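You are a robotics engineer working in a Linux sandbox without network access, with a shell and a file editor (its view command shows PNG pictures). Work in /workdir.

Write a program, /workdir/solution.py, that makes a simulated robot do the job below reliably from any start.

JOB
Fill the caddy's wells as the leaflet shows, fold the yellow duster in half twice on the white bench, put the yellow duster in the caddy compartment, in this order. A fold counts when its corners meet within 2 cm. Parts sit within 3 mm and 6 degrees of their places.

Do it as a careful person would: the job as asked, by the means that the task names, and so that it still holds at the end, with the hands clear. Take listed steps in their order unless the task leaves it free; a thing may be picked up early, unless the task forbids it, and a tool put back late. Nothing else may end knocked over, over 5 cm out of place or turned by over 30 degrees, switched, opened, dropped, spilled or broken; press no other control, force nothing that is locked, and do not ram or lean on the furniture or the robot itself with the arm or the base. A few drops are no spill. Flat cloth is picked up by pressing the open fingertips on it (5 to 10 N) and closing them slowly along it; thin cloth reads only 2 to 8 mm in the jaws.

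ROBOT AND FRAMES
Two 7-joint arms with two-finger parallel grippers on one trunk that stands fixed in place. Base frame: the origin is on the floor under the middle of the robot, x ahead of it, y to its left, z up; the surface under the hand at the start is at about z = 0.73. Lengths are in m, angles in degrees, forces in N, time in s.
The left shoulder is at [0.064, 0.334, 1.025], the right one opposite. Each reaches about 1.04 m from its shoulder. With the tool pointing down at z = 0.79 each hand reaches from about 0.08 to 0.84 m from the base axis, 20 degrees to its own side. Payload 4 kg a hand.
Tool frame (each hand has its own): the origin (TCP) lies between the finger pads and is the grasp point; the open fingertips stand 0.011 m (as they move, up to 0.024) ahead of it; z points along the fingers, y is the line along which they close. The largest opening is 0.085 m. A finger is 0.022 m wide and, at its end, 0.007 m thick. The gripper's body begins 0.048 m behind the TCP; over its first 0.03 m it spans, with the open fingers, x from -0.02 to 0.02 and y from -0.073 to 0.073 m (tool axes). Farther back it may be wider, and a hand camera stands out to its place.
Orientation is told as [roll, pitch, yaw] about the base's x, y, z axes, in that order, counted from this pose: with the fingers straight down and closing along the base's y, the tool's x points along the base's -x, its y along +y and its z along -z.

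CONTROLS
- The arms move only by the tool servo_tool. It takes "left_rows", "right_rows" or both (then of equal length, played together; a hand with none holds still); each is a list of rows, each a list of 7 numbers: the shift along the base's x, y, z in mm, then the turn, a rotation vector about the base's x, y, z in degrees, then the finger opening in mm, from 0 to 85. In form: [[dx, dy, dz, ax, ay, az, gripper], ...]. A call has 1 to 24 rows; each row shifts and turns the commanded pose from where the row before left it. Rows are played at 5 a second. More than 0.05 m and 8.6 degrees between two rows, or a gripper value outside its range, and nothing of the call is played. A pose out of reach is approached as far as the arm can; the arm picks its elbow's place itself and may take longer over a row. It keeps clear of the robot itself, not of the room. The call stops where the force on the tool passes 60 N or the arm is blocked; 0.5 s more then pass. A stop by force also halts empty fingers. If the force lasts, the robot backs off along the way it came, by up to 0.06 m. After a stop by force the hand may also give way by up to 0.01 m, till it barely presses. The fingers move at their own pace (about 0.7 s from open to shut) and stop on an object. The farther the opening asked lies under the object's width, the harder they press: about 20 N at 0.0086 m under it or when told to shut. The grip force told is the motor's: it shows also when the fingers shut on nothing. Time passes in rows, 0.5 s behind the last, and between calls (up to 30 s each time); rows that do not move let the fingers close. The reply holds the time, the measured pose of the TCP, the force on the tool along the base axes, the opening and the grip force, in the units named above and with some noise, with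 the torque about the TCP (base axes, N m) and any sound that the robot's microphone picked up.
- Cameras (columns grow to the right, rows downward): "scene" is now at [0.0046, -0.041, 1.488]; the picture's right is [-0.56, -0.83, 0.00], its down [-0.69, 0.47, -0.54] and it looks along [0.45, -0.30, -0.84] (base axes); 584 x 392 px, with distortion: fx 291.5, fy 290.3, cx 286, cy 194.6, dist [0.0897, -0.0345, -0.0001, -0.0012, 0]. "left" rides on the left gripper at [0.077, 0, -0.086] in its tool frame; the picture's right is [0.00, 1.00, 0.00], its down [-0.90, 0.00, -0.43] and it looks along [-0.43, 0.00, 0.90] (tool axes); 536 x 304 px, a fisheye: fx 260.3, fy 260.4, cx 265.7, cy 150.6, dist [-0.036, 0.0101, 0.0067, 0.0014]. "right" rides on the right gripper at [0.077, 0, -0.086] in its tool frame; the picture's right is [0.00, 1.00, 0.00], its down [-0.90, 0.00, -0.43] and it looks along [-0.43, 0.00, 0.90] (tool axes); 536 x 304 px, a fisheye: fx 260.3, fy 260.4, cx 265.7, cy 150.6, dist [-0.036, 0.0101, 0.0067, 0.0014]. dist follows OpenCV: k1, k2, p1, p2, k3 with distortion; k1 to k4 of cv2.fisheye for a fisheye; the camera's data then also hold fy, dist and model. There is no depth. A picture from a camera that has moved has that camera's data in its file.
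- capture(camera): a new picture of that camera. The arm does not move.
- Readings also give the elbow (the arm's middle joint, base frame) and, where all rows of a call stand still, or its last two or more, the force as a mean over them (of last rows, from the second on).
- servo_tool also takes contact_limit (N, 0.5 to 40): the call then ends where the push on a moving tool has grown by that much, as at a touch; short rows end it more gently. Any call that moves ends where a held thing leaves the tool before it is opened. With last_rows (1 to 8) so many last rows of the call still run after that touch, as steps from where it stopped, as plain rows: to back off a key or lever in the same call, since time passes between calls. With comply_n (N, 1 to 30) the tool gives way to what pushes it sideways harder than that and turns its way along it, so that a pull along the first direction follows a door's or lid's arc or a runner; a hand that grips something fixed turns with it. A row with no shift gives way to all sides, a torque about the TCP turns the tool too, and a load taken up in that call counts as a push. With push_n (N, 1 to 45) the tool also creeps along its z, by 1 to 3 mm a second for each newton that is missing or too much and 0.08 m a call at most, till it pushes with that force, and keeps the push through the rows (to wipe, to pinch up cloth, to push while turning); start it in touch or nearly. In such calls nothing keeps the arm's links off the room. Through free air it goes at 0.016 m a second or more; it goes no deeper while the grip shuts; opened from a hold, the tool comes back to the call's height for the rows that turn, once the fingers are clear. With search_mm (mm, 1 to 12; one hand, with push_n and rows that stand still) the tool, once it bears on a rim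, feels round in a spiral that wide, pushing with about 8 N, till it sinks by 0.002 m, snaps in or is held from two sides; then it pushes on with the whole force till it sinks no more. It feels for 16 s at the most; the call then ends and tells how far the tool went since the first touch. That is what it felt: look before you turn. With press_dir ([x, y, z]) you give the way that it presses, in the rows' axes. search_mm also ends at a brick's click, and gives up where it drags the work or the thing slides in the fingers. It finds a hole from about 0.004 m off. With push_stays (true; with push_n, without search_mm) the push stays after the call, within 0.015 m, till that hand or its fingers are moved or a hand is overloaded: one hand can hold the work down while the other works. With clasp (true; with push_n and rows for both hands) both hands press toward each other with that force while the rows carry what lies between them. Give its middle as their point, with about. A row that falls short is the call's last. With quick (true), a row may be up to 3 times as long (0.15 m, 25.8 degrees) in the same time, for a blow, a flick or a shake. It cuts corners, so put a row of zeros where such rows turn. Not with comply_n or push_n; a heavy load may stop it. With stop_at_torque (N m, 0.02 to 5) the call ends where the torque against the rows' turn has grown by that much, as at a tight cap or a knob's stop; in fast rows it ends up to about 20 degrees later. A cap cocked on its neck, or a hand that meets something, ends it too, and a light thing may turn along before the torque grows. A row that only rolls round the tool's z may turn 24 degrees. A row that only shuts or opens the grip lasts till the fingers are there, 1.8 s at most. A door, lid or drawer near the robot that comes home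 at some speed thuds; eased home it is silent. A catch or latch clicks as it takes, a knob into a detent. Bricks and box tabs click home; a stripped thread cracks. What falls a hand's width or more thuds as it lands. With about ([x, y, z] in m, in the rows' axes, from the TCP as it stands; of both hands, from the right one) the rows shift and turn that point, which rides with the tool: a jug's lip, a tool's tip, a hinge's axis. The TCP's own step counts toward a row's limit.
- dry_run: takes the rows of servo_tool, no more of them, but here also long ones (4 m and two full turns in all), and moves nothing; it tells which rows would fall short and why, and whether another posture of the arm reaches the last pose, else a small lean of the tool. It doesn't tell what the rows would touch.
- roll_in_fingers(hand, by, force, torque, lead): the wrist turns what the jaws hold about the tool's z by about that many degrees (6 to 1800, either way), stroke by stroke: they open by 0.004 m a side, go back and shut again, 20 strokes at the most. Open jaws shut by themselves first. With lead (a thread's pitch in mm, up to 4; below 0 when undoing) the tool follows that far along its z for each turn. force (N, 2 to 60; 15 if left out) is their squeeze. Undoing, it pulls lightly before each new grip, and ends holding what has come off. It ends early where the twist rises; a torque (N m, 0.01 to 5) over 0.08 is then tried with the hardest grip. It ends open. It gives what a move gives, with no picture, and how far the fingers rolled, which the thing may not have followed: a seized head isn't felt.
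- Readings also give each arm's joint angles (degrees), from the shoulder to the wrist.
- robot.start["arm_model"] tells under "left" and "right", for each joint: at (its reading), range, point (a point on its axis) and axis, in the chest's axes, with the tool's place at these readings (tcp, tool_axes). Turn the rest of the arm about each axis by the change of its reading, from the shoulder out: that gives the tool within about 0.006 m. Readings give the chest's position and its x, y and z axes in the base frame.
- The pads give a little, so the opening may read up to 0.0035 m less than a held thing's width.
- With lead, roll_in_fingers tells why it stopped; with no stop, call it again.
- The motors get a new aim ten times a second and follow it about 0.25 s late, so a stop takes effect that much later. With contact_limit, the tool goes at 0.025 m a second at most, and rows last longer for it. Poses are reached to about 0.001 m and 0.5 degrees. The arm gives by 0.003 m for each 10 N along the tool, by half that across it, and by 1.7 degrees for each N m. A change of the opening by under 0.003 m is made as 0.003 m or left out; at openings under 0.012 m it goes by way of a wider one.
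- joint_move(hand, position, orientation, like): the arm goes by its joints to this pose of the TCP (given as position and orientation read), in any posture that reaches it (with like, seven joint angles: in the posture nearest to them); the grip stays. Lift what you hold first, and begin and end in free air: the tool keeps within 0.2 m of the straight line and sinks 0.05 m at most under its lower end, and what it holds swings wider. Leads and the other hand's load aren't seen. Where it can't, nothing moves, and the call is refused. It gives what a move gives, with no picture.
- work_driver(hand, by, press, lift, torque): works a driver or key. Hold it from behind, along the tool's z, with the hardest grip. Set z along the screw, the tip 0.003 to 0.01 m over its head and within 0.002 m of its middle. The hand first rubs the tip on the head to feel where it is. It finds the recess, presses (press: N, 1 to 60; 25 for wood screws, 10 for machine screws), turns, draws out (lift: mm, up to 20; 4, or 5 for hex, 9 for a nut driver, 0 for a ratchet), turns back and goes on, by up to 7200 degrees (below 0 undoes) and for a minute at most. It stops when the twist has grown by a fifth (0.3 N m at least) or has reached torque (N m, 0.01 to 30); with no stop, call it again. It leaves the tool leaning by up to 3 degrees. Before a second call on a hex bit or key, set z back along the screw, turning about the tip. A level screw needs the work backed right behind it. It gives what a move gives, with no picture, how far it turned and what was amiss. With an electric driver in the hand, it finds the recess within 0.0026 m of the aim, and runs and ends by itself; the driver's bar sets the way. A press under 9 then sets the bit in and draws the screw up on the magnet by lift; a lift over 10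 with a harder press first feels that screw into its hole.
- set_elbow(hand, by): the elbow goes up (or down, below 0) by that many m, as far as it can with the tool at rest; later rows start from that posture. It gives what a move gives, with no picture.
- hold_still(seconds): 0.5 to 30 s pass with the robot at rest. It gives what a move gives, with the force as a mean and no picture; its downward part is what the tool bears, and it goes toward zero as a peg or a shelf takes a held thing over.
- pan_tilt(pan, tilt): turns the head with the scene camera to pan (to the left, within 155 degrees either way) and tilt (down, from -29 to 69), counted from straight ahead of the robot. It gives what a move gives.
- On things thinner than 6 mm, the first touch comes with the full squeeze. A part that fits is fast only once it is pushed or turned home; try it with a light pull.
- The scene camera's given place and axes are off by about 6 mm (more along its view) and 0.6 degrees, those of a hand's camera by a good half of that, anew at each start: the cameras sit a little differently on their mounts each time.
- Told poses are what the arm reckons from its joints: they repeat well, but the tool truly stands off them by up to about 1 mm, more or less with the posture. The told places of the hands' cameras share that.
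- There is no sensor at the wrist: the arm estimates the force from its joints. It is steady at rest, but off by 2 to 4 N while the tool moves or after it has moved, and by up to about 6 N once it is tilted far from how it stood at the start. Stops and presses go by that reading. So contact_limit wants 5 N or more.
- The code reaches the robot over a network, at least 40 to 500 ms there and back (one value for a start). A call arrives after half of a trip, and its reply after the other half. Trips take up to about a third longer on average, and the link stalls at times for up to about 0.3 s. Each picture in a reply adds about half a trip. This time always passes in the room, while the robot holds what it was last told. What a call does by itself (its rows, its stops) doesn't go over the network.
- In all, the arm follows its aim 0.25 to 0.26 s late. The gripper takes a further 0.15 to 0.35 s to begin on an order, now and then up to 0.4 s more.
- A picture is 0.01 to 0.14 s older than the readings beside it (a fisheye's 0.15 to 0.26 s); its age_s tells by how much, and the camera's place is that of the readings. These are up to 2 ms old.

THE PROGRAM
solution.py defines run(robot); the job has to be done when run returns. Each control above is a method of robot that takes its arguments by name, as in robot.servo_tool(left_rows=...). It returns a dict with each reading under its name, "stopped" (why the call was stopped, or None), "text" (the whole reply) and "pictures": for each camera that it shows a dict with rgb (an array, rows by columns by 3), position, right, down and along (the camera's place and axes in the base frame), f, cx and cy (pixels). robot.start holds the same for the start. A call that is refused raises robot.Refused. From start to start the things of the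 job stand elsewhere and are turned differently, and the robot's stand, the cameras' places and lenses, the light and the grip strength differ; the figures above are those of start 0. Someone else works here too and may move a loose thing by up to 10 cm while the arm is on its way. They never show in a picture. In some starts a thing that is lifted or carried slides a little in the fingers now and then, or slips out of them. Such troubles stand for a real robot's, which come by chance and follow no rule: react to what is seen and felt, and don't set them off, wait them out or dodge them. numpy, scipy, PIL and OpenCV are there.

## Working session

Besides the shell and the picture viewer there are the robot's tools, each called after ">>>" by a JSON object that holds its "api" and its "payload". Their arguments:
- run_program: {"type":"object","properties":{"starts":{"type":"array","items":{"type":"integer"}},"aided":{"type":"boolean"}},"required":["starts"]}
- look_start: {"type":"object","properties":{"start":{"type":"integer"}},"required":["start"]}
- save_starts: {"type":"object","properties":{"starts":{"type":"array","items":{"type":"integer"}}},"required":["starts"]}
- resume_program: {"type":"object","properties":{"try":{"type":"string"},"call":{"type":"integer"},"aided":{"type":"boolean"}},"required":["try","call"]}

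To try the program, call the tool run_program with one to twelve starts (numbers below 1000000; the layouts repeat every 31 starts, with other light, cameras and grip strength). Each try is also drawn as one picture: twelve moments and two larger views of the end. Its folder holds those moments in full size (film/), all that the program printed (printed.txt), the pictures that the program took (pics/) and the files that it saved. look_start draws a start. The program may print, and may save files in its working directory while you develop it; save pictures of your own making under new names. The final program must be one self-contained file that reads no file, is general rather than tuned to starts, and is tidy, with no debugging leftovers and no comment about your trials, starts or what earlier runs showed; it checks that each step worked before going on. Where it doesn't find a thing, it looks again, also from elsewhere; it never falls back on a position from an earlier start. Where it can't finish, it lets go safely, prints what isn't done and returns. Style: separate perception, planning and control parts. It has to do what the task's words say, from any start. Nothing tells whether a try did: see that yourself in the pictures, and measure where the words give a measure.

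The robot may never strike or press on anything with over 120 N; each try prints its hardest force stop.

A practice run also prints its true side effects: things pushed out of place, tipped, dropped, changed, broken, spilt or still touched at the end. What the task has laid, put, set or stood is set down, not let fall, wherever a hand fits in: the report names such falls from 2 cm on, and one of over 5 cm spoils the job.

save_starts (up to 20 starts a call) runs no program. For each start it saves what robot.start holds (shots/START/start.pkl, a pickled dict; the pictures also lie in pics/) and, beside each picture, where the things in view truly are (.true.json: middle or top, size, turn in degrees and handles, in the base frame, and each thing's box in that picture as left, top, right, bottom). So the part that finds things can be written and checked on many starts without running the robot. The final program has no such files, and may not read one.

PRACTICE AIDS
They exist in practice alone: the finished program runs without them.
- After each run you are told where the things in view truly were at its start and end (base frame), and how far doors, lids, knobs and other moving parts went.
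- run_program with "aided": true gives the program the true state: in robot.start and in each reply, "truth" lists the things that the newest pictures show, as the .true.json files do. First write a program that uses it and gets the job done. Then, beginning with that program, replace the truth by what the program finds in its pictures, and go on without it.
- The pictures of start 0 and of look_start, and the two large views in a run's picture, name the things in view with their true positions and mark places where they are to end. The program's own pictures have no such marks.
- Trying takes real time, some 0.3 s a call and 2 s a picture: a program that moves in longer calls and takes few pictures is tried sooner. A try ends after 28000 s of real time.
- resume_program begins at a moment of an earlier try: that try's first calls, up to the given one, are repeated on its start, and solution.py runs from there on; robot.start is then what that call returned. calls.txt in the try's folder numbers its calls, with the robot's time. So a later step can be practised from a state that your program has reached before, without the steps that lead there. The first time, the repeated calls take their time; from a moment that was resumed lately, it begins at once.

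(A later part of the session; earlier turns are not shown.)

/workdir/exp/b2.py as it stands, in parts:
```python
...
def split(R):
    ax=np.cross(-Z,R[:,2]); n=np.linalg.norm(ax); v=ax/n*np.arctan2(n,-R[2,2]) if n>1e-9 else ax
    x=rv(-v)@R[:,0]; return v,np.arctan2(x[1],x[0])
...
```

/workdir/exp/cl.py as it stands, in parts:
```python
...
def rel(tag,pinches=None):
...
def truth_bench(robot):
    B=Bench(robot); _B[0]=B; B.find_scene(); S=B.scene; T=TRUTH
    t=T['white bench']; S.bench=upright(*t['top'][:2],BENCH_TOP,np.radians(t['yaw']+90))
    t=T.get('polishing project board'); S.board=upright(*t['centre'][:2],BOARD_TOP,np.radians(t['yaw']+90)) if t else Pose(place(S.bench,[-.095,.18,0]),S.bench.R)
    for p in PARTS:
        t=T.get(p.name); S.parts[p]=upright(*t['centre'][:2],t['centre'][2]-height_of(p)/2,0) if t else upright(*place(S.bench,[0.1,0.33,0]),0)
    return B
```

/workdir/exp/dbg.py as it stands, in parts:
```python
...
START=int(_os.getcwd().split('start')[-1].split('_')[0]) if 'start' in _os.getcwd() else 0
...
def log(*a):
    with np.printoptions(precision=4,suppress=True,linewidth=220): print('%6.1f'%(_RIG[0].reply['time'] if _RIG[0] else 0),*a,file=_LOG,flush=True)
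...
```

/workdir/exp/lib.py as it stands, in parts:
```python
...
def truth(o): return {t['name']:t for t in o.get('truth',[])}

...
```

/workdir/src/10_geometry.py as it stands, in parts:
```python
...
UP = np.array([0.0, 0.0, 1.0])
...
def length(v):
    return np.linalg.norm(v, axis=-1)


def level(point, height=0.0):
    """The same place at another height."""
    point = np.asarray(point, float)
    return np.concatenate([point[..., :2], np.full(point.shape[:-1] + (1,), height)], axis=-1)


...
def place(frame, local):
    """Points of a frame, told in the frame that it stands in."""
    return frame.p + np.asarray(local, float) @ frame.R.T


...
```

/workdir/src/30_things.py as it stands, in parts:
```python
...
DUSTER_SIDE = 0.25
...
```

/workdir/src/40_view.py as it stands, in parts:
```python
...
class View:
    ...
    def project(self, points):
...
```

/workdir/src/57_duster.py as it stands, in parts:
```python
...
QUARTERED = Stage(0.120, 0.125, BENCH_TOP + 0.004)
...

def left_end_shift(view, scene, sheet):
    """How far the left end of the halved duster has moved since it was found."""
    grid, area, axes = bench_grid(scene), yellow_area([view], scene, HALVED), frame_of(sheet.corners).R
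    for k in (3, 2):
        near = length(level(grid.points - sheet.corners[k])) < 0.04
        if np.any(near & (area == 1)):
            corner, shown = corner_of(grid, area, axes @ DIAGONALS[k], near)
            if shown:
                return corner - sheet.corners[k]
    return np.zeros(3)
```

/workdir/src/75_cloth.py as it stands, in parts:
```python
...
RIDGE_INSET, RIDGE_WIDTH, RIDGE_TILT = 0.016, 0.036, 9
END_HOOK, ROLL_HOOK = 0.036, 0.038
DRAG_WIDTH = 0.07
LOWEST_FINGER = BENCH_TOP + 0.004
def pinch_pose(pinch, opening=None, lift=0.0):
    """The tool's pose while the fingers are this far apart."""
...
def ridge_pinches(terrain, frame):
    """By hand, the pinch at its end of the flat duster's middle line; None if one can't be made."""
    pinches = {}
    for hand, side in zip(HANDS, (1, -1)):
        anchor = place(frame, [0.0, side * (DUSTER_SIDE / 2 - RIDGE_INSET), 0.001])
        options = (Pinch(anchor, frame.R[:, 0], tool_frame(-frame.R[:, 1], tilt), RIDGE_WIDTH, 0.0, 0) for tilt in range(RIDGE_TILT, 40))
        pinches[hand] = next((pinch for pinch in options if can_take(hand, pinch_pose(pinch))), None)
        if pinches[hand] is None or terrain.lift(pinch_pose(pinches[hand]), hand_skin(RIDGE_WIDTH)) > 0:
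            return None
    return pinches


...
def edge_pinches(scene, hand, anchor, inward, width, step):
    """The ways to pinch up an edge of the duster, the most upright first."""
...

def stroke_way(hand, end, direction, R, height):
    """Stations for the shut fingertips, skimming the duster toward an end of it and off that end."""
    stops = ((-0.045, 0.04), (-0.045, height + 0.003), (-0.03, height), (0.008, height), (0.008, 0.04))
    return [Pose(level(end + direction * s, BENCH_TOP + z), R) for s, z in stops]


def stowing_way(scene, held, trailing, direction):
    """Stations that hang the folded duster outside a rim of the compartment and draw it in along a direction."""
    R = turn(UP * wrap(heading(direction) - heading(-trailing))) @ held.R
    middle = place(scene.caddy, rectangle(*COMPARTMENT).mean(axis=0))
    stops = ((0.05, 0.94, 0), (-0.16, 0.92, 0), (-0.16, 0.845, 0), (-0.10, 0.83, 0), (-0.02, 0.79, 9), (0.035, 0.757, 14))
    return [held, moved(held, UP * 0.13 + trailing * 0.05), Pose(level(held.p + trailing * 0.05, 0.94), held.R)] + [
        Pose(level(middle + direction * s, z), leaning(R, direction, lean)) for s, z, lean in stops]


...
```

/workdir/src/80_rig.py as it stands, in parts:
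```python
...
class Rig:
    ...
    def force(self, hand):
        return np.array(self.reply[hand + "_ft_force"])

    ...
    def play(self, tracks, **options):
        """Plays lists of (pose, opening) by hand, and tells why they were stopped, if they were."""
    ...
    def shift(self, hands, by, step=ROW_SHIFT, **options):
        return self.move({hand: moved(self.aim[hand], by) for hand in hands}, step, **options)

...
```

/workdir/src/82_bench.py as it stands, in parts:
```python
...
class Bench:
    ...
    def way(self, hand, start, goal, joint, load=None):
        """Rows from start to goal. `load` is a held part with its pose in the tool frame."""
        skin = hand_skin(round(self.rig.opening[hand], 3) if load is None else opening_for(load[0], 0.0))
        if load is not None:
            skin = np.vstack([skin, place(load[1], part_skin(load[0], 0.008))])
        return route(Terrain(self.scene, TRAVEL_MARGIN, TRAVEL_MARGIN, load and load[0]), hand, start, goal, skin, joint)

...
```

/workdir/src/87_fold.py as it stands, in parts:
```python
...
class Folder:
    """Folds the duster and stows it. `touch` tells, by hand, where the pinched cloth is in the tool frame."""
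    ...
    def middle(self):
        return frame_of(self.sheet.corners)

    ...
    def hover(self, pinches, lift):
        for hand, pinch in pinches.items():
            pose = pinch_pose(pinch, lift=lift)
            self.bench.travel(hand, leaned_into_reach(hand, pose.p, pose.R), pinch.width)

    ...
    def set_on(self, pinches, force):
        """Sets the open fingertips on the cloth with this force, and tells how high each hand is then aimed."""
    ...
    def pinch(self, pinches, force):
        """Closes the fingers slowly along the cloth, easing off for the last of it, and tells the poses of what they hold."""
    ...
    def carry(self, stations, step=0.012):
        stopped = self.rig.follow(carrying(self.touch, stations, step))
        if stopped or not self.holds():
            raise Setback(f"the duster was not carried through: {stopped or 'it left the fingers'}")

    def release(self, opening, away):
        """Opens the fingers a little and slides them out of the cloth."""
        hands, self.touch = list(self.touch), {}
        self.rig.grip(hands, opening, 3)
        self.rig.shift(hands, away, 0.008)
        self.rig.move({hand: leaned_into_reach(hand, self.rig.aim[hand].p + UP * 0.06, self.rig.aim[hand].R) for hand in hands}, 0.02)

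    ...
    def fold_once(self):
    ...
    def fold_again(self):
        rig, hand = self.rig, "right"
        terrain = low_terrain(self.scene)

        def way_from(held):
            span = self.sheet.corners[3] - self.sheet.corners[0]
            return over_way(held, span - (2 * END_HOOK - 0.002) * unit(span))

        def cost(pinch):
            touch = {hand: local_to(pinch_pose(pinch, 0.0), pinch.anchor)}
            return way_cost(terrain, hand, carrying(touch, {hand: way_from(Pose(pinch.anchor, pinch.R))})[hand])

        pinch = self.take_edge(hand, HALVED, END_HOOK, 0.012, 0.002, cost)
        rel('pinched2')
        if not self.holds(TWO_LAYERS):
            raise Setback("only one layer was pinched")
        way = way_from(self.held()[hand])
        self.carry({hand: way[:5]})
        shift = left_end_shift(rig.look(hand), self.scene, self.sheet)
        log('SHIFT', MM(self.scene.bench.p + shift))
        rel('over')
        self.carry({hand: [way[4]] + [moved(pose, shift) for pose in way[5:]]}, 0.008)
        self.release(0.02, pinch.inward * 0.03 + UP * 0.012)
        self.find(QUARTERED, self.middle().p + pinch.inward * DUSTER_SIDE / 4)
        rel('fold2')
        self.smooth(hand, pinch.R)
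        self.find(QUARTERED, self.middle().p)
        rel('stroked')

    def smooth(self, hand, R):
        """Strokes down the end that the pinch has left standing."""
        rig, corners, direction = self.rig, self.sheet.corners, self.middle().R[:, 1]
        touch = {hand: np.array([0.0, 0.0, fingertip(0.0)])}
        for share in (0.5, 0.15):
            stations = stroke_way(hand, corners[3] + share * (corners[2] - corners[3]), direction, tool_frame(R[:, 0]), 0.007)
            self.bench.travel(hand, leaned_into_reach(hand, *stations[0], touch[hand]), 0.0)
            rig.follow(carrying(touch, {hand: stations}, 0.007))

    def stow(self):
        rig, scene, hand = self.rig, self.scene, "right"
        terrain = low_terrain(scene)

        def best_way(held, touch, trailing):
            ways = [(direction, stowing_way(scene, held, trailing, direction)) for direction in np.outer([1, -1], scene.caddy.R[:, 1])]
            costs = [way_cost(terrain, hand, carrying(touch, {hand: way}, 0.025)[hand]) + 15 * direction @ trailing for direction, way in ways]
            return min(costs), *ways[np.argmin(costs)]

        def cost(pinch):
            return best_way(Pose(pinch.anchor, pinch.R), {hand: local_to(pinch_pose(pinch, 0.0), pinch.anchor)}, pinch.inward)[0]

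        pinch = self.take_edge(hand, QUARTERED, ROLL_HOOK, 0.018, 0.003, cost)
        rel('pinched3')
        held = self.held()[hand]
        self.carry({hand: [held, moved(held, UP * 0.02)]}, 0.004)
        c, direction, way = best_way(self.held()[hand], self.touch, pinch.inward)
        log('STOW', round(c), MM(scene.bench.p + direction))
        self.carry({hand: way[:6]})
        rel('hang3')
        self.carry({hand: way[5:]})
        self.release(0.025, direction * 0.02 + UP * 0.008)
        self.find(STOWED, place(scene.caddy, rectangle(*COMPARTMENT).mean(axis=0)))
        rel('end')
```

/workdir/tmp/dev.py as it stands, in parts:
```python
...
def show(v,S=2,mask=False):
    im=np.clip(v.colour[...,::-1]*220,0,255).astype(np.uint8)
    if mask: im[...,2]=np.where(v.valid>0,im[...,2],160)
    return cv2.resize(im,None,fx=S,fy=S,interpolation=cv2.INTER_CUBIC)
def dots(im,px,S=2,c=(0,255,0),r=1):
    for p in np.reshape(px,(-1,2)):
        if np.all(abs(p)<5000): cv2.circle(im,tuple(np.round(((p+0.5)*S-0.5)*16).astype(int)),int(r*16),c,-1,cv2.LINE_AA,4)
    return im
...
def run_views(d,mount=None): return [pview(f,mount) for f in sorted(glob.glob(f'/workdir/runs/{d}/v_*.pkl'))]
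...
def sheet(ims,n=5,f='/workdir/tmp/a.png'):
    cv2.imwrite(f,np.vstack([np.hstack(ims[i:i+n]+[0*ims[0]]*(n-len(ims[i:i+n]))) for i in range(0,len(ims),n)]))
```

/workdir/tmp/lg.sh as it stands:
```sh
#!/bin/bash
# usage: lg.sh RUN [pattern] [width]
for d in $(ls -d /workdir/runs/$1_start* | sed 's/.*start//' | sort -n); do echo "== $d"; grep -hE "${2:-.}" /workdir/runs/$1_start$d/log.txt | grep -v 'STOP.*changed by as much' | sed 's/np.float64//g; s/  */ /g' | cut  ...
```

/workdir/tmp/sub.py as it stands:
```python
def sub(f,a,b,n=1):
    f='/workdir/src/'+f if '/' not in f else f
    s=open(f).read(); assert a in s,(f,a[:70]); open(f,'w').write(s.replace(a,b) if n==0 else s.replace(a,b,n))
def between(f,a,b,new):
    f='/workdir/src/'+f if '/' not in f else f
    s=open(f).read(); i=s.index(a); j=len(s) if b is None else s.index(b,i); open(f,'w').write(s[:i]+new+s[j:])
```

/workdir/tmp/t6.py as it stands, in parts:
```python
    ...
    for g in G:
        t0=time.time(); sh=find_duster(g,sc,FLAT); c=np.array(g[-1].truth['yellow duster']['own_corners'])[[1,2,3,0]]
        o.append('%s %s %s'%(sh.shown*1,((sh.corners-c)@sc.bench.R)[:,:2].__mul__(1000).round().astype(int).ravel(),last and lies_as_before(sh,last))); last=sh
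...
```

>>> {"api": "run_program", "payload": {"starts": [0,1,9,2,3,5], "aided": true}}

```text
start 0: the program ran to its end; ended at 308 s after 175 calls; force stops 0; side effects: none; picture: runs/028_start0/film.png
truly, at the start (base frame, m): wooden caddy middle [0.359, -0.197, 0.752], turned -90.0 degrees; green wax pot middle [0.449, -0.031, 0.752], turned -7.0 degrees; orange polish bottle middle [0.666, -0.066, 0.768], turned 56.0 degrees; blue polish bottle middle [0.438, -0.352, 0.768], turned -85.0 degrees; white swab tube middle [0.556, -0.043, 0.764], turned -9.0 degrees; red buffing brush middle [0.605, -0.049, 0.766], turned -137.0 degrees; yellow duster middle [0.426, -0.558, 0.73], its own corners [[0.309, -0.417, 0.731], [0.285, -0.665, 0.731], [0.535, -0.692, 0.731], [0.559, -0.444, 0.731]], 100% lying open; white bench top [0.497, -0.377, 0.73], turned -90.0 degrees; caddy compartment top [0.333, -0.197, 0.745], turned -90.0 degrees; polishing project board middle [0.402, -0.197, 0.734], turned -90.0 degrees; polishing kit leaflet middle [0.686, -0.347, 0.863], turned -90.0 degrees; primer can middle [0.717, -0.677, 0.809], turned -105.0 degrees
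truly, at the end (base frame, m): wooden caddy middle [0.359, -0.197, 0.752], turned -90.0 degrees; green wax pot middle [0.449, -0.031, 0.752], turned -7.0 degrees; orange polish bottle middle [0.666, -0.066, 0.768], turned 56.0 degrees; blue polish bottle middle [0.438, -0.352, 0.768], turned -81.0 degrees; white swab tube middle [0.556, -0.043, 0.764], turned -9.0 degrees; red buffing brush middle [0.605, -0.049, 0.766], turned -137.0 degrees; yellow duster middle [0.335, -0.196, 0.748], its own corners [[0.273, -0.136, 0.746], [0.272, -0.137, 0.747], [0.275, -0.146, 0.749], [0.279, -0.138, 0.746]], 27% lying open; white bench top [0.497, -0.377, 0.73], turned -90.0 degrees; caddy compartment top [0.333, -0.197, 0.745], turned -90.0 degrees; polishing project board middle [0.402, -0.197, 0.734], turned -90.0 degrees; polishing kit leaflet middle [0.686, -0.347, 0.863], turned -90.0 degrees

start 1: the program ran to its end; ended at 317 s after 158 calls; force stops 0; side effects: none; picture: runs/028_start1/film.png
truly, at the start (base frame, m): wooden caddy middle [0.352, -0.287, 0.752], turned 88.0 degrees; green wax pot middle [0.541, -0.376, 0.752], turned 41.0 degrees; orange polish bottle middle [0.411, -0.096, 0.777], turned -179.0 degrees; blue polish bottle middle [0.642, -0.033, 0.768], turned 83.0 degrees; white swab tube middle [0.521, -0.048, 0.764], turned -32.0 degrees; red buffing brush middle [0.354, -0.093, 0.775], turned -44.0 degrees; yellow duster middle [0.419, -0.504, 0.73], its own corners [[0.291, -0.373, 0.731], [0.286, -0.622, 0.731], [0.539, -0.629, 0.731], [0.543, -0.38, 0.73]], 100% lying open; white bench top [0.497, -0.377, 0.73], turned -90.0 degrees; caddy compartment top [0.378, -0.288, 0.745], turned 88.0 degrees;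 polishing project board middle [0.385, -0.198, 0.734], turned -88.0 degrees; light switch rocker middle [0.784, -0.2, 1.193], turned to 7.0 degrees (shut -7.0, open 7.0); primer can middle [0.717, -0.677, 0.809], turned -105.0 degrees; polishing kit leaflet middle [0.686, -0.347, 0.863], turned -90.0 degrees; door lever middle [0.822, 0.161, 1.021], turned to -0.0 degrees (shut 0.0, open 40.0)
truly, at the end (base frame, m): wooden caddy middle [0.352, -0.287, 0.752], turned 88.0 degrees; green wax pot middle [0.512, -0.401, 0.752], turned 29.0 degrees; orange polish bottle middle [0.411, -0.096, 0.777], turned -179.0 degrees; blue polish bottle middle [0.642, -0.033, 0.768], turned 83.0 degrees; white swab tube middle [0.521, -0.048, 0.764], turned -32.0 degrees; red buffing brush middle [0.354, -0.093, 0.775], turned -44.0 degrees; yellow duster middle [0.38, -0.287, 0.748], its own corners [[0.323, -0.223, 0.747], [0.321, -0.224, 0.747], [0.324, -0.233, 0.749], [0.328, -0.226, 0.746]], 27% lying open; white bench top [0.497, -0.377, 0.73], turned -90.0 degrees; caddy compartment top [0.378, -0.288, 0.745], turned 88.0 degrees; polishing project board middle [0.385, -0.198, 0.734], turned -88.0 degrees; polishing kit leaflet middle [0.686, -0.347, 0.863], turned -90.0 degrees
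truly, parts that move: light switch rocker turns from -7 (shut) to 7 (open) degrees: 7 at the start, 7 to 7 on the way, 7 at the end; door lever turns from 0 (shut) to 40 (open) degrees: -0 at the start, -0 to -0 on the way, -0 at the end

start 9: the program ran to its end; ended at 291 s after 151 calls; force stops 0; side effects: none; picture: runs/028_start9/film.png
truly, at the start (base frame, m): wooden caddy middle [0.359, -0.147, 0.752], turned -90.0 degrees; green wax pot middle [0.631, -0.03, 0.752], turned 121.0 degrees; orange polish bottle middle [0.544, -0.193, 0.777], turned -107.0 degrees; blue polish bottle middle [0.548, -0.304, 0.768], turned 176.0 degrees; white swab tube middle [0.49, -0.303, 0.764], turned 134.0 degrees; red buffing brush middle [0.547, 0.034, 0.766], turned 18.0 degrees; yellow duster middle [0.434, -0.493, 0.73], its own corners [[0.301, -0.368, 0.731], [0.306, -0.617, 0.731], [0.558, -0.614, 0.731], [0.553, -0.365, 0.731]], 100% lying open; white bench top [0.497, -0.327, 0.73], turned -90.0 degrees; caddy compartment top [0.333, -0.147, 0.745], turned -90.0 degrees; primer can middle [0.717, -0.627, 0.809], turned -105.0 degrees; polishing project board middle [0.402, -0.147, 0.734], turned -90.0 degrees; polishing kit leaflet middle [0.686, -0.297, 0.863], turned -90.0 degrees; silicone tub middle [0.697, -0.807, 0.78], turned -76.0 degrees
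truly, at the end (base frame, m): wooden caddy middle [0.359, -0.147, 0.752], turned -90.0 degrees; green wax pot middle [0.631, -0.03, 0.752], turned 121.0 degrees; orange polish bottle middle [0.544, -0.193, 0.777], turned -107.0 degrees; blue polish bottle middle [0.548, -0.304, 0.768], turned 176.0 degrees; white swab tube middle [0.49, -0.303, 0.764], turned 134.0 degrees; red buffing brush middle [0.547, 0.034, 0.766], turned 18.0 degrees; yellow duster middle [0.334, -0.147, 0.748], its own corners [[0.275, -0.089, 0.747], [0.275, -0.088, 0.748], [0.275, -0.096, 0.749], [0.28, -0.09, 0.746]], 27% lying open; white bench top [0.497, -0.327, 0.73], turned -90.0 degrees; caddy compartment top [0.333, -0.147, 0.745], turned -90.0 degrees; polishing project board middle [0.402, -0.147, 0.734], turned -90.0 degrees; polishing kit leaflet middle [0.686, -0.297, 0.863], turned -90.0 degrees

start 2: the program ran to its end; ended at 265 s after 152 calls; force stops 0; side effects: none; picture: runs/028_start2/film.png
truly, at the start (base frame, m): wooden caddy middle [0.429, 0.079, 0.752], turned -45.0 degrees; green wax pot middle [0.595, 0.13, 0.761], turned 44.0 degrees; orange polish bottle middle [0.691, 0.091, 0.769], turned 111.0 degrees; blue polish bottle middle [0.387, 0.252, 0.768], turned -53.0 degrees; white swab tube middle [0.528, 0.381, 0.764], turned 61.0 degrees; red buffing brush middle [0.641, 0.055, 0.766], turned 117.0 degrees; yellow duster middle [0.687, -0.095, 0.73], its own corners [[0.504, -0.093, 0.731], [0.678, -0.273, 0.731], [0.861, -0.099, 0.731], [0.688, 0.08, 0.73]], 100% lying open; white bench top [0.653, 0.049, 0.73], turned -45.0 degrees; caddy compartment top [0.41, 0.061, 0.745], turned -45.0 degrees; polishing project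 board middle [0.459, 0.11, 0.734], turned -45.0 degrees; polishing kit leaflet middle [0.766, 0.204, 0.863], turned -45.0 degrees; door lever middle [0.503, 0.66, 1.021], turned to -0.0 degrees (shut 0.0, open 40.0)
truly, at the end (base frame, m): wooden caddy middle [0.429, 0.079, 0.752], turned -45.0 degrees; green wax pot middle [0.595, 0.13, 0.761], turned 44.0 degrees; orange polish bottle middle [0.691, 0.09, 0.768], turned 111.0 degrees; blue polish bottle middle [0.387, 0.252, 0.768], turned -53.0 degrees; white swab tube middle [0.528, 0.381, 0.764], turned 61.0 degrees; red buffing brush middle [0.641, 0.055, 0.766], turned 117.0 degrees; yellow duster middle [0.41, 0.061, 0.748], its own corners [[0.324, 0.061, 0.747], [0.323, 0.059, 0.747], [0.332, 0.055, 0.749], [0.329, 0.063, 0.746]], 27% lying open; white bench top [0.653, 0.049, 0.73], turned -45.0 degrees; caddy compartment top [0.41, 0.061, 0.745], turned -45.0 degrees; polishing project board middle [0.459, 0.11, 0.734], turned -45.0 degrees; door lever middle [0.503, 0.66, 1.021], turned to -0.0 degrees (shut 0.0, open 40.0); light switch rocker middle [0.731, 0.377, 1.193], turned to 7.0 degrees (shut -7.0, open 7.0); polishing kit leaflet middle [0.766, 0.204, 0.863], turned -45.0 degrees
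truly, parts that move: door lever turns from 0 (shut) to 40 (open) degrees: -0 at the start, -0 to -0 on the way, -0 at the end; light switch rocker turns from -7 (shut) to 7 (open) degrees: 7 at the start, 7 to 7 on the way, 7 at the end

start 3: the program ran to its end; ended at 298 s after 155 calls; force stops 0; side effects: none; picture: runs/028_start3/film.png
truly, at the start (base frame, m): wooden caddy middle [0.499, 0.15, 0.752], turned -45.0 degrees; green wax pot middle [0.642, 0.446, 0.752], turned -157.0 degrees; orange polish bottle middle [0.726, 0.141, 0.768], turned 148.0 degrees; blue polish bottle middle [0.539, 0.412, 0.768], turned 24.0 degrees; white swab tube middle [0.697, 0.222, 0.773], turned -72.0 degrees; red buffing brush middle [0.6, 0.298, 0.775], turned -128.0 degrees; yellow duster middle [0.758, -0.025, 0.73], its own corners [[0.575, -0.023, 0.731], [0.749, -0.202, 0.731], [0.932, -0.029, 0.731], [0.758, 0.151, 0.731]], 100% lying open; white bench top [0.724, 0.12, 0.73], turned -45.0 degrees; caddy compartment top [0.481, 0.132, 0.745], turned -45.0 degrees; polishing project board middle [0.53, 0.18, 0.734], turned -45.0 degrees; light switch rocker middle [0.802, 0.448, 1.193], turned to 7.0 degrees (shut -7.0, open 7.0); polishing kit leaflet middle [0.836, 0.275, 0.863], turned -45.0 degrees; door lever middle [0.573, 0.731, 1.021], turned to -0.0 degrees (shut 0.0, open 40.0)
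truly, at the end (base frame, m): wooden caddy middle [0.499, 0.15, 0.752], turned -45.0 degrees; green wax pot middle [0.642, 0.446, 0.752], turned -157.0 degrees; orange polish bottle middle [0.726, 0.141, 0.768], turned 148.0 degrees; blue polish bottle middle [0.539, 0.412, 0.768], turned 24.0 degrees; white swab tube middle [0.697, 0.222, 0.773], turned -72.0 degrees; red buffing brush middle [0.6, 0.298, 0.775], turned -128.0 degrees; yellow duster middle [0.48, 0.135, 0.749], its own corners [[0.389, 0.133, 0.746], [0.401, 0.144, 0.748], [0.413, 0.127, 0.755], [0.393, 0.148, 0.746]], 29% lying open; white bench top [0.724, 0.12, 0.73], turned -45.0 degrees; caddy compartment top [0.481, 0.132, 0.745], turned -45.0 degrees; polishing project board middle [0.53, 0.18, 0.734], turned -45.0 degrees; door middle [0.369, 0.935, 0.999], turned to 0.0 degrees (shut 0.0, open 100.0); polishing kit leaflet middle [0.836, 0.275, 0.863], turned -45.0 degrees; door lever middle [0.573, 0.731, 1.021], turned to -0.0 degrees (shut 0.0, open 40.0)
truly, parts that move: light switch rocker turns from -7 (shut) to 7 (open) degrees: 7 at the start, 7 to 7 on the way, 7 at the end; door lever turns from 0 (shut) to 40 (open) degrees: -0 at the start, -0 to -0 on the way, -0 at the end; door turns from 0 (shut) to 100 (open) degrees: 0 at the start, 0 to 0 on the way, 0 at the end

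start 5: the program ran to its end; ended at 280 s after 153 calls; force stops 0; side effects: none; picture: runs/028_start5/film.png
truly, at the start (base frame, m): wooden caddy middle [0.524, -0.027, 0.752], turned 52.0 degrees; green wax pot middle [0.4, 0.176, 0.761], turned -137.0 degrees; orange polish bottle middle [0.674, 0.102, 0.777], turned -123.0 degrees; blue polish bottle middle [0.454, 0.232, 0.777], turned -1.0 degrees; white swab tube middle [0.554, 0.341, 0.764], turned 157.0 degrees; red buffing brush middle [0.437, 0.125, 0.775], turned -113.0 degrees; yellow duster middle [0.723, -0.131, 0.73], its own corners [[0.54, -0.129, 0.731], [0.713, -0.308, 0.731], [0.897, -0.135, 0.731], [0.723, 0.045, 0.731]], 100% lying open; white bench top [0.689, 0.014, 0.73], turned -45.0 degrees; caddy compartment top [0.545, -0.043, 0.745], turned 52.0 degrees; light switch rocker middle [0.766, 0.342, 1.193], turned to 7.0 degrees (shut -7.0, open 7.0); polishing project board middle [0.479, 0.078, 0.734], turned -46.0 degrees; polishing kit leaflet middle [0.801, 0.169, 0.863], turned -45.0 degrees; door lever middle [0.538, 0.625, 1.021], turned to -0.0 degrees (shut 0.0, open 40.0)
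truly, at the end (base frame, m): wooden caddy middle [0.524, -0.027, 0.752], turned 52.0 degrees; green wax pot middle [0.4, 0.176, 0.761], turned -137.0 degrees; orange polish bottle middle [0.674, 0.102, 0.777], turned -123.0 degrees; blue polish bottle middle [0.454, 0.232, 0.777], turned -1.0 degrees; white swab tube middle [0.554, 0.341, 0.764], turned 157.0 degrees; red buffing brush middle [0.437, 0.125, 0.775], turned -113.0 degrees; yellow duster middle [0.546, -0.045, 0.75], its own corners [[0.541, 0.049, 0.746], [0.523, 0.033, 0.746], [0.517, 0.022, 0.749], [0.572, 0.023, 0.746]], 27% lying open; white bench top [0.689, 0.014, 0.73], turned -45.0 degrees; caddy compartment top [0.545, -0.043, 0.745], turned 52.0 degrees; polishing project board middle [0.479, 0.078, 0.734], turned -46.0 degrees; door lever middle [0.538, 0.625, 1.021], turned to -0.0 degrees (shut 0.0, open 40.0); polishing kit leaflet middle [0.801, 0.169, 0.863], turned -45.0 degrees; light switch rocker middle [0.766, 0.342, 1.193], turned to 7.0 degrees (shut -7.0, open 7.0); door middle [0.334, 0.829, 0.999], turned to 0.0 degrees (shut 0.0, open 100.0)
truly, parts that move: light switch rocker turns from -7 (shut) to 7 (open) degrees: 7 at the start, 7 to 7 on the way, 7 at the end; door lever turns from 0 (shut) to 40 (open) degrees: -0 at the start, -0 to -0 on the way, -0 at the end; door turns from 0 (shut) to 100 (open) degrees: 0 at the start, 0 to 0 on the way, 0 at the end
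```

```bash
cd /workdir; tmp/lg.sh 028 "FLANK|REL (pin|fold|over|stro|end)|SETB|STOP|SHORT|WAY|FIRM|SHIFT|DRY" 120 | cut -c7-
```

```text
 FIRM [3.7, 1.9]
 FLANKS [104. 107.5 108.5 107. ]
 REL pinched (-250 37 1) (-280 -211 1) (-62 -238 1) (-37 11 1) max 333 top 16 [107, 107, 110, 109]
 WAY 0
 REL fold1 (-264 -4 1) (-264 -254 1) (-259 -251 1) (-256 -5 1) max 250 top 12 gap 8
 FIRM [4.1000000000000005]
 REL pinched2 (-263 -4 1) (-252 -249 1) (-247 -245 1) (-255 -5 1) max 245 top 20 
 SHIFT (-1 5)
 REL over (-262 -2 1) (-246 -117 82) (-243 -113 76) (-255 -4 1) max 142 top 87 
 REL fold2 (-262 -2 2) (-262 7 4) (-257 -5 13) (-255 -4 1) max 16 top 21 
 REL stroked (-262 -1 2) (-265 21 1) (-258 18 2) (-255 -4 1) max 27 top 19 
 FIRM [4.1000000000000005]
 REL pinched3 (-264 14 2) (-265 23 2) (-258 16 4) (-257 12 1) max 14 top 32 
 REL end (-224 241 16) (-225 240 17) (-222 231 19) (-218 239 16) max 11 top 32 

 FIRM [2.8, 2.0]
 FLANKS [103.5 107. 108. 107. ]
 REL pinched (-276 -72 1) (-284 -322 1) (-64 -328 1) (-62 -78 1) max 332 top 16 [107, 108, 110, 111]
 WAY 0
 REL fold1 (-264 -79 2) (-263 -329 1) (-257 -327 1) (-259 -83 1) max 250 top 13 gap 6
 FIRM [4.4]
 REL pinched2 (-264 -80 1) (-250 -325 1) (-244 -321 1) (-258 -83 1) max 245 top 20 
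 SHIFT (-1 5)
 REL over (-263 -76 2) (-249 -190 78) (-244 -185 76) (-258 -80 1) max 138 top 88 
 REL fold2 (-263 -76 2) (-262 -70 2) (-256 -80 14) (-258 -80 1) max 17 top 20 
 REL stroked (-263 -75 2) (-265 -57 1) (-261 -61 3) (-258 -80 1) max 24 top 20 
 FIRM [3.6]
 REL pinched3 (-263 -59 2) (-264 -52 2) (-259 -59 4) (-258 -63 1) max 13 top 31 
 REL end (-174 154 17) (-176 153 17) (-173 144 19) (-169 151 16) max 10 top 32 

 FIRM [2.3, 2.0]
 FLANKS [102.5 107. 107.5 106. ]
 REL pinched (-194 8 1) (-200 -243 1) (19 -248 1) (18 1 1) max 333 top 17 [105, 108, 111, 108]
 WAY 0
 REL fold1 (-267 3 2) (-262 -247 1) (-257 -245 1) (-261 -1 1) max 250 top 13 gap 7
 FIRM [4.4]
 REL pinched2 (-267 2 1) (-250 -242 2) (-245 -238 1) (-260 0 1) max 244 top 20 
 SHIFT (-1 5)
 REL over (-267 6 1) (-252 -107 76) (-247 -102 73) (-260 3 1) max 136 top 89 
 REL fold2 (-267 6 2) (-266 11 5) (-260 1 14) (-260 3 1) max 15 top 19 
 REL stroked (-267 8 2) (-271 25 1) (-264 23 3) (-260 3 1) max 24 top 20 
 FIRM [4.0]
 REL pinched3 (-267 23 2) (-268 32 2) (-262 25 4) (-261 19 1) max 15 top 30 
 REL end (-224 241 17) (-226 240 17) (-223 231 19) (-219 239 16) max 10 top 31 

 FIRM [2.3, 2.0]
 FLANKS [103.5 107. 109. 106. ]
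 REL pinched (-274 8 1) (-281 -241 1) (-61 -246 1) (-61 3 1) max 332 top 16 [106, 108, 111, 109]
 WAY 0
 REL fold1 (-262 -2 2) (-264 -252 1) (-259 -249 1) (-257 -4 1) max 250 top 13 gap 6
 FIRM [3.6]
 REL pinched2 (-262 -5 1) (-249 -249 5) (-245 -244 1) (-257 -6 1) max 244 top 22 
 SHIFT (0 -4)
 REL over (-263 1 1) (-247 -112 76) (-245 -107 71) (-257 -1 1) max 137 top 90 
 REL fold2 (-264 0 1) (-258 1 3) (-252 -13 19) (-257 -1 1) max 25 top 20 
 REL stroked (-256 48 3) (-249 49 5) (-236 52 44) (-250 49 1) max 46 top 44 
 FIRM [12.1]
 REL pinched3 (-256 48 2) (-249 49 4) (-245 19 42) (-250 48 0) max 51 top 44 
 REL end (-228 246 16) (-211 245 18) (-215 225 25) (-214 254 16) max 30 top 35 

 FIRM [2.4, 2.4]
 FLANKS [104.5 106. 108. 107. ]
 REL pinched (-255 -52 1) (-261 -302 1) (-41 -307 1) (-40 -57 1) max 332 top 16 [106, 109, 111, 109]
 WAY 0
 REL fold1 (-264 -84 1) (-263 -334 1) (-259 -331 1) (-256 -86 1) max 250 top 13 gap 8
 FIRM [4.4]
 REL pinched2 (-265 -81 1) (-250 -327 3) (-244 -323 2) (-256 -82 1) max 246 top 21 
 SHIFT (0 -3)
 REL over (-264 -79 1) (-245 -194 82) (-241 -189 73) (-257 -81 1) max 142 top 85 
 REL fold2 (-264 -79 1) (-259 -79 4) (-251 -93 15) (-256 -82 1) max 24 top 24 
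 REL stroked (-261 -54 2) (-257 -54 2) (-248 -60 6) (-254 -59 1) max 14 top 19 
 FIRM [8.0]
 REL pinched3 (-259 -42 1) (-255 -52 3) (-249 -64 5) (-252 -47 1) max 24 top 28 
 REL end (-80 129 16) (-104 131 16) (-116 127 19) (-76 89 16) max 55 top 41 

 FIRM [2.0, 2.0]
 FLANKS [105.5 107. 109. 107. ]
 REL pinched (-284 -4 1) (-277 -254 1) (-57 -250 1) (-67 0 1) max 335 top 17 [107, 110, 110, 110]
 WAY 0
 REL fold1 (-263 0 2) (-264 -250 1) (-257 -248 1) (-258 -5 1) max 250 top 14 gap 7
 FIRM [4.4]
 REL pinched2 (-265 -2 1) (-251 -246 1) (-245 -241 1) (-257 -4 1) max 244 top 21 
 SHIFT (-3 2)
 REL over (-264 0 1) (-250 -109 82) (-246 -104 74) (-257 -3 1) max 137 top 86 
 REL fold2 (-264 0 2) (-264 3 7) (-258 -10 18) (-257 -3 1) max 20 top 19 
 REL stroked (-255 45 2) (-255 49 1) (-247 50 7) (-249 40 1) max 12 top 20 
 FIRM [3.5]
 REL pinched3 (-253 49 1) (-255 50 1) (-247 49 8) (-246 50 0) max 11 top 34 
 REL end (-222 238 17) (-222 239 18) (-222 231 19) (-217 237 16) max 8 top 32 
```

```bash
cd /workdir && cat > tmp/cv.py <<'E'
from plan import *
# usage: cv.py RUN first_by n  starts...: crops of the duster in each view from fold_again on
run=sys.argv[1]; by=sys.argv[2].split(','); n=int(sys.argv[3]); ims=[]; S=float(os.environ.get('S',1)); r=int(os.environ.get('R',125))
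for s in sys.argv[4:]:
    V=[v for v in run_views(f'{run}_start{s}') if any(b in v.by for b in by) and 'yellow duster' in v.truth][-n:]; row=[]
    for v in V:
        t=v.truth['yellow duster']; c=np.array(t['own_corners']); p=np.array(t['centre'])
        im=show(v,2); dots(im,v.project(c),2,(255,0,0),2); x,y=np.clip(v.project(p[None])[0],[r,r],[536-r,304-r]).astype(int)*2
        im=cv2.resize(im[y-2*r:y+2*r,x-2*r:x+2*r],None,fx=S/2,fy=S/2,interpolation=cv2.INTER_AREA); cv2.putText(im,s+' '+v.tag[:5]+' '+v.by[1],(3,12),0,0.45,(0,0,255),1); row.append(im)
    ims+=row+[0*row[0]]*(n-len(row))
sheet(ims,n)
E
python3 tmp/cv.py 028 fold_again,stow 8 2 3 5; tmp/lg.sh 028 "FIND|GLANCE|PRESS|HOVER|GATH|STOW" 130 | cut -c7- | sed -n '/^$/,$p' | awk 'BEGIN{n=0}/^$/{n++} n==5' | tail -22
```

```text
GLANCE (array([0, 1, 1, 0]), '(-210 -250) (40 -251) (42 -4) (-208 0)', np.True_)
HOVER [(0, array([ 0.1, -0.5, 0.4]))]
PRESS [((-2.1), array([-2.2, -1.5, 6.3]))]
FIND 1 (array([1, 1, 0, 1]), '(-276 -302) (-26 -307) (-23 -57) (-273 -53)', array([-0., 0., 0., -1.]))
FIND 2 (array([1, 1, 1, 1]), '(-277 -302) (-26 -308) (-21 -60) (-273 -53)', array([ 1., -2., 2., -2.]))
GLANCE (array([1, 1, 1, 1]), '(-278 -302) (-26 -308) (-20 -59) (-272 -52)', np.True_)
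 HOVER [(10, array([0.6, 1.8, 1.1])), (9, array([ 0.3, -2.1, 0.6]))]
 PRESS [((-2.1), array([0.4, 1.4, 5.3])), ((-2.2), array([-1.4, -1.5, 6.9]))]
 GATHERED [array([ 0.2, -1.1, 3.1]), array([ 0.1, -1.9, 6.1])]
 FIND 1 (array([1, 1, 1, 1]), '(-263 -333) (-138 -337) (-139 -83) (-264 -85)', array([ 7., 4., 7., -2.]))
 GLANCE (array([1, 1, 1, 1]), '(-264 -334) (-140 -338) (-142 -80) (-264 -85)', np.True_)
 HOVER [(8, array([ 0.6, -1.1, -0.6]))]
 PRESS [((-3.4), array([-2.7, -2.1, 7.7]))]
 GATHERED [array([ 2.4, -5.1, 4.9])]
 FIND 1 (array([1, 1, 1, 1]), '(-269 -205) (-142 -209) (-136 -80) (-263 -81)', array([ 7., 4., 7., -1.]))
 FIND 1 (array([1, 1, 1, 1]), '(-279 -179) (-152 -193) (-135 -65) (-261 -56)', array([ 8., 4., 6., -1.]))
 GLANCE (array([1, 1, 1, 1]), '(-281 -178) (-154 -196) (-136 -69) (-261 -56)', np.True_)
 HOVER [(0, array([-0.4, -2.2, 0.9]))]
 PRESS [((-4.1), array([-1.1, -1.9, 8.5]))]
 GATHERED [array([ 0.3, -4. , 4.9])]
 STOW 19 (-991 -131)
 FIND 1 (array([1, 1, 1, 1]), '(-199 -2) (-75 4) (-80 129) (-206 111)', array([ 4., 0., 8., -12.]))
```

View /workdir/tmp/a.png

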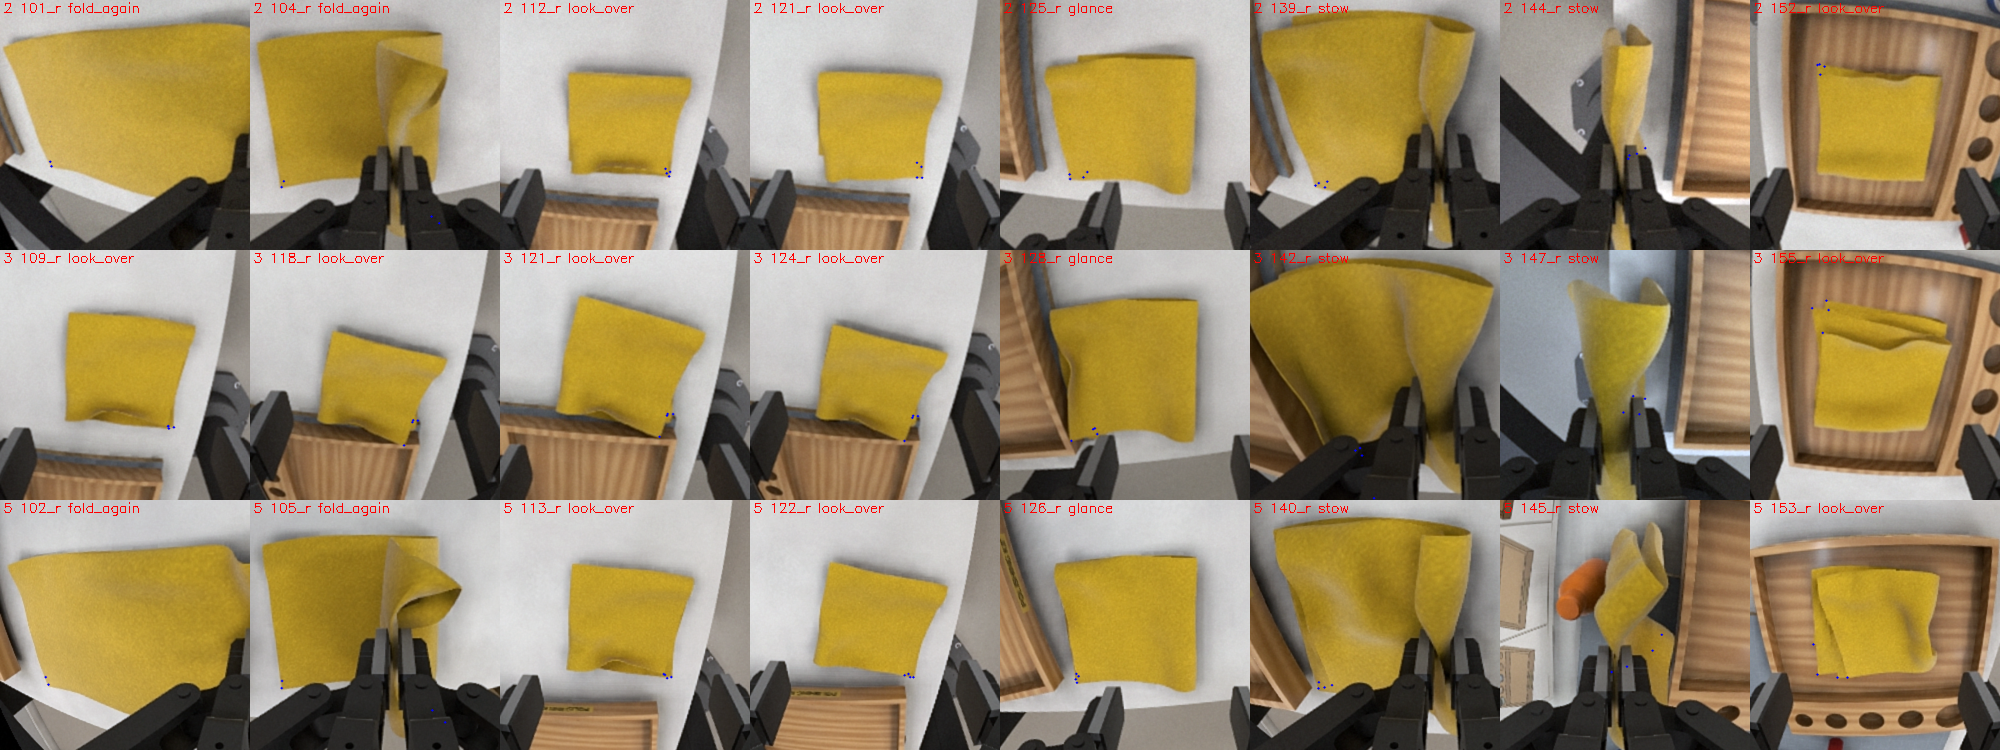

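```bash
cd /workdir
PYTHONPATH=tmp python3 - <<'E'
from sub import *
between('57_duster.py',"\n\ndef left_end_shift",None,"")
f='75_cloth.py'
between(f,"def stroke_way","def stowing_way","")
sub(f,"END_HOOK, ROLL_HOOK = 0.036, 0.038","END_HOOK, ROLL_HOOK = 0.036, 0.038\nRIDGE_BACK, OVERSHOOT, ROLL_STEP, WIPES, WIPE_STEP = 0.0, 0.005, 0.003, (0.5, 0.12), -0.002")
sub(f,"place(frame, [0.0, side * (DUSTER_SIDE / 2 - RIDGE_INSET), 0.001])","place(frame, [-RIDGE_BACK, side * (DUSTER_SIDE / 2 - RIDGE_INSET), 0.001])")
f='87_fold.py'
sub(f,"(2 * END_HOOK - 0.002)","(2 * END_HOOK - OVERSHOOT)")
between(f,"        shift = left_end_shift","        self.release(0.02, pinch.inward","        self.carry({hand: way[4:]}, 0.008)\n")
sub(f,"self.smooth(hand, pinch.R)","self.smooth(hand, pinch)")
between(f,"    def smooth","    def stow",'''    def smooth(self, hand, like):
        """Lays flat the end that the pinch has left standing: one finger holds the layers down, the other wipes outward."""
        rig, corners, inward = self.rig, self.sheet.corners, -self.middle().R[:, 1]
        for share in WIPES:
            anchor = level(corners[3] + share * (corners[2] - corners[3]) + 0.048 * inward, QUARTERED.top)
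            wipe = min(edge_pinches(self.scene, hand, anchor, inward, 0.056, WIPE_STEP), key=lambda pinch: length(pinch.R - like.R).sum(), default=None)
            if wipe is None:
                continue
            self.hover({hand: wipe._replace(width=0.012)}, 0.035)
            lift = self.set_on({hand: wipe._replace(width=0.012)}, 6)[hand]
            openings = np.linspace(0.012, wipe.width, 12)
            rig.play({hand: [(pinch_pose(wipe, opening, lift), wider) for opening, wider in zip(openings, [*openings[1:], wipe.width])]})
            log('WIPED', rig.force(hand))
            rig.shift([hand], UP * 0.03, 0.01)
            rel('wiped')

''')
sub(f,"ROLL_HOOK, 0.018, 0.003, cost","ROLL_HOOK, 0.018, ROLL_STEP, cost")
sub('75_cloth.py',"(-0.16, 0.845, 0)","(-0.16, 0.85, 0)")
E
cat > exp/c1.py <<'E'
VAR={0:(0,0.005,(0.5,0.12),0.003,0.038),1:(0.003,0.005,(0.12,),0.001,0.038),9:(0,0.0,(0.5,0.12),0.001,0.038),17:(0.003,0.0,(0.12,),0.003,0.030),
     2:(0.003,0.005,(0.5,0.12),0.001,0.030),3:(0,0.005,(0.12,),0.003,0.030),5:(0.003,0.005,(0.5,0.12),0.003,0.038),6:(0,0.0,(0.12,),0.001,0.030),
     10:(0.003,0.0,(0.5,0.12),0.001,0.048),13:(0,0.005,(0.3,),0.002,0.048),24:(0.005,0.005,(0.3,),0.002,0.024),29:(0.005,0.0,(0.3,),0.0,0.038)}
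RIDGE_BACK,OVERSHOOT,WIPES,ROLL_STEP,ROLL_HOOK=VAR[START%31]
def run2(robot):
    log('VAR',VAR[START%31]); B=truth_bench(robot); F=Folder(B)
    F.fold_once(); F.fold_again(); F.stow(); log('DONE')
E
./build.sh exp/dbg.py exp/cl.py exp/c1.py
```

```text
2297 solution.py
```

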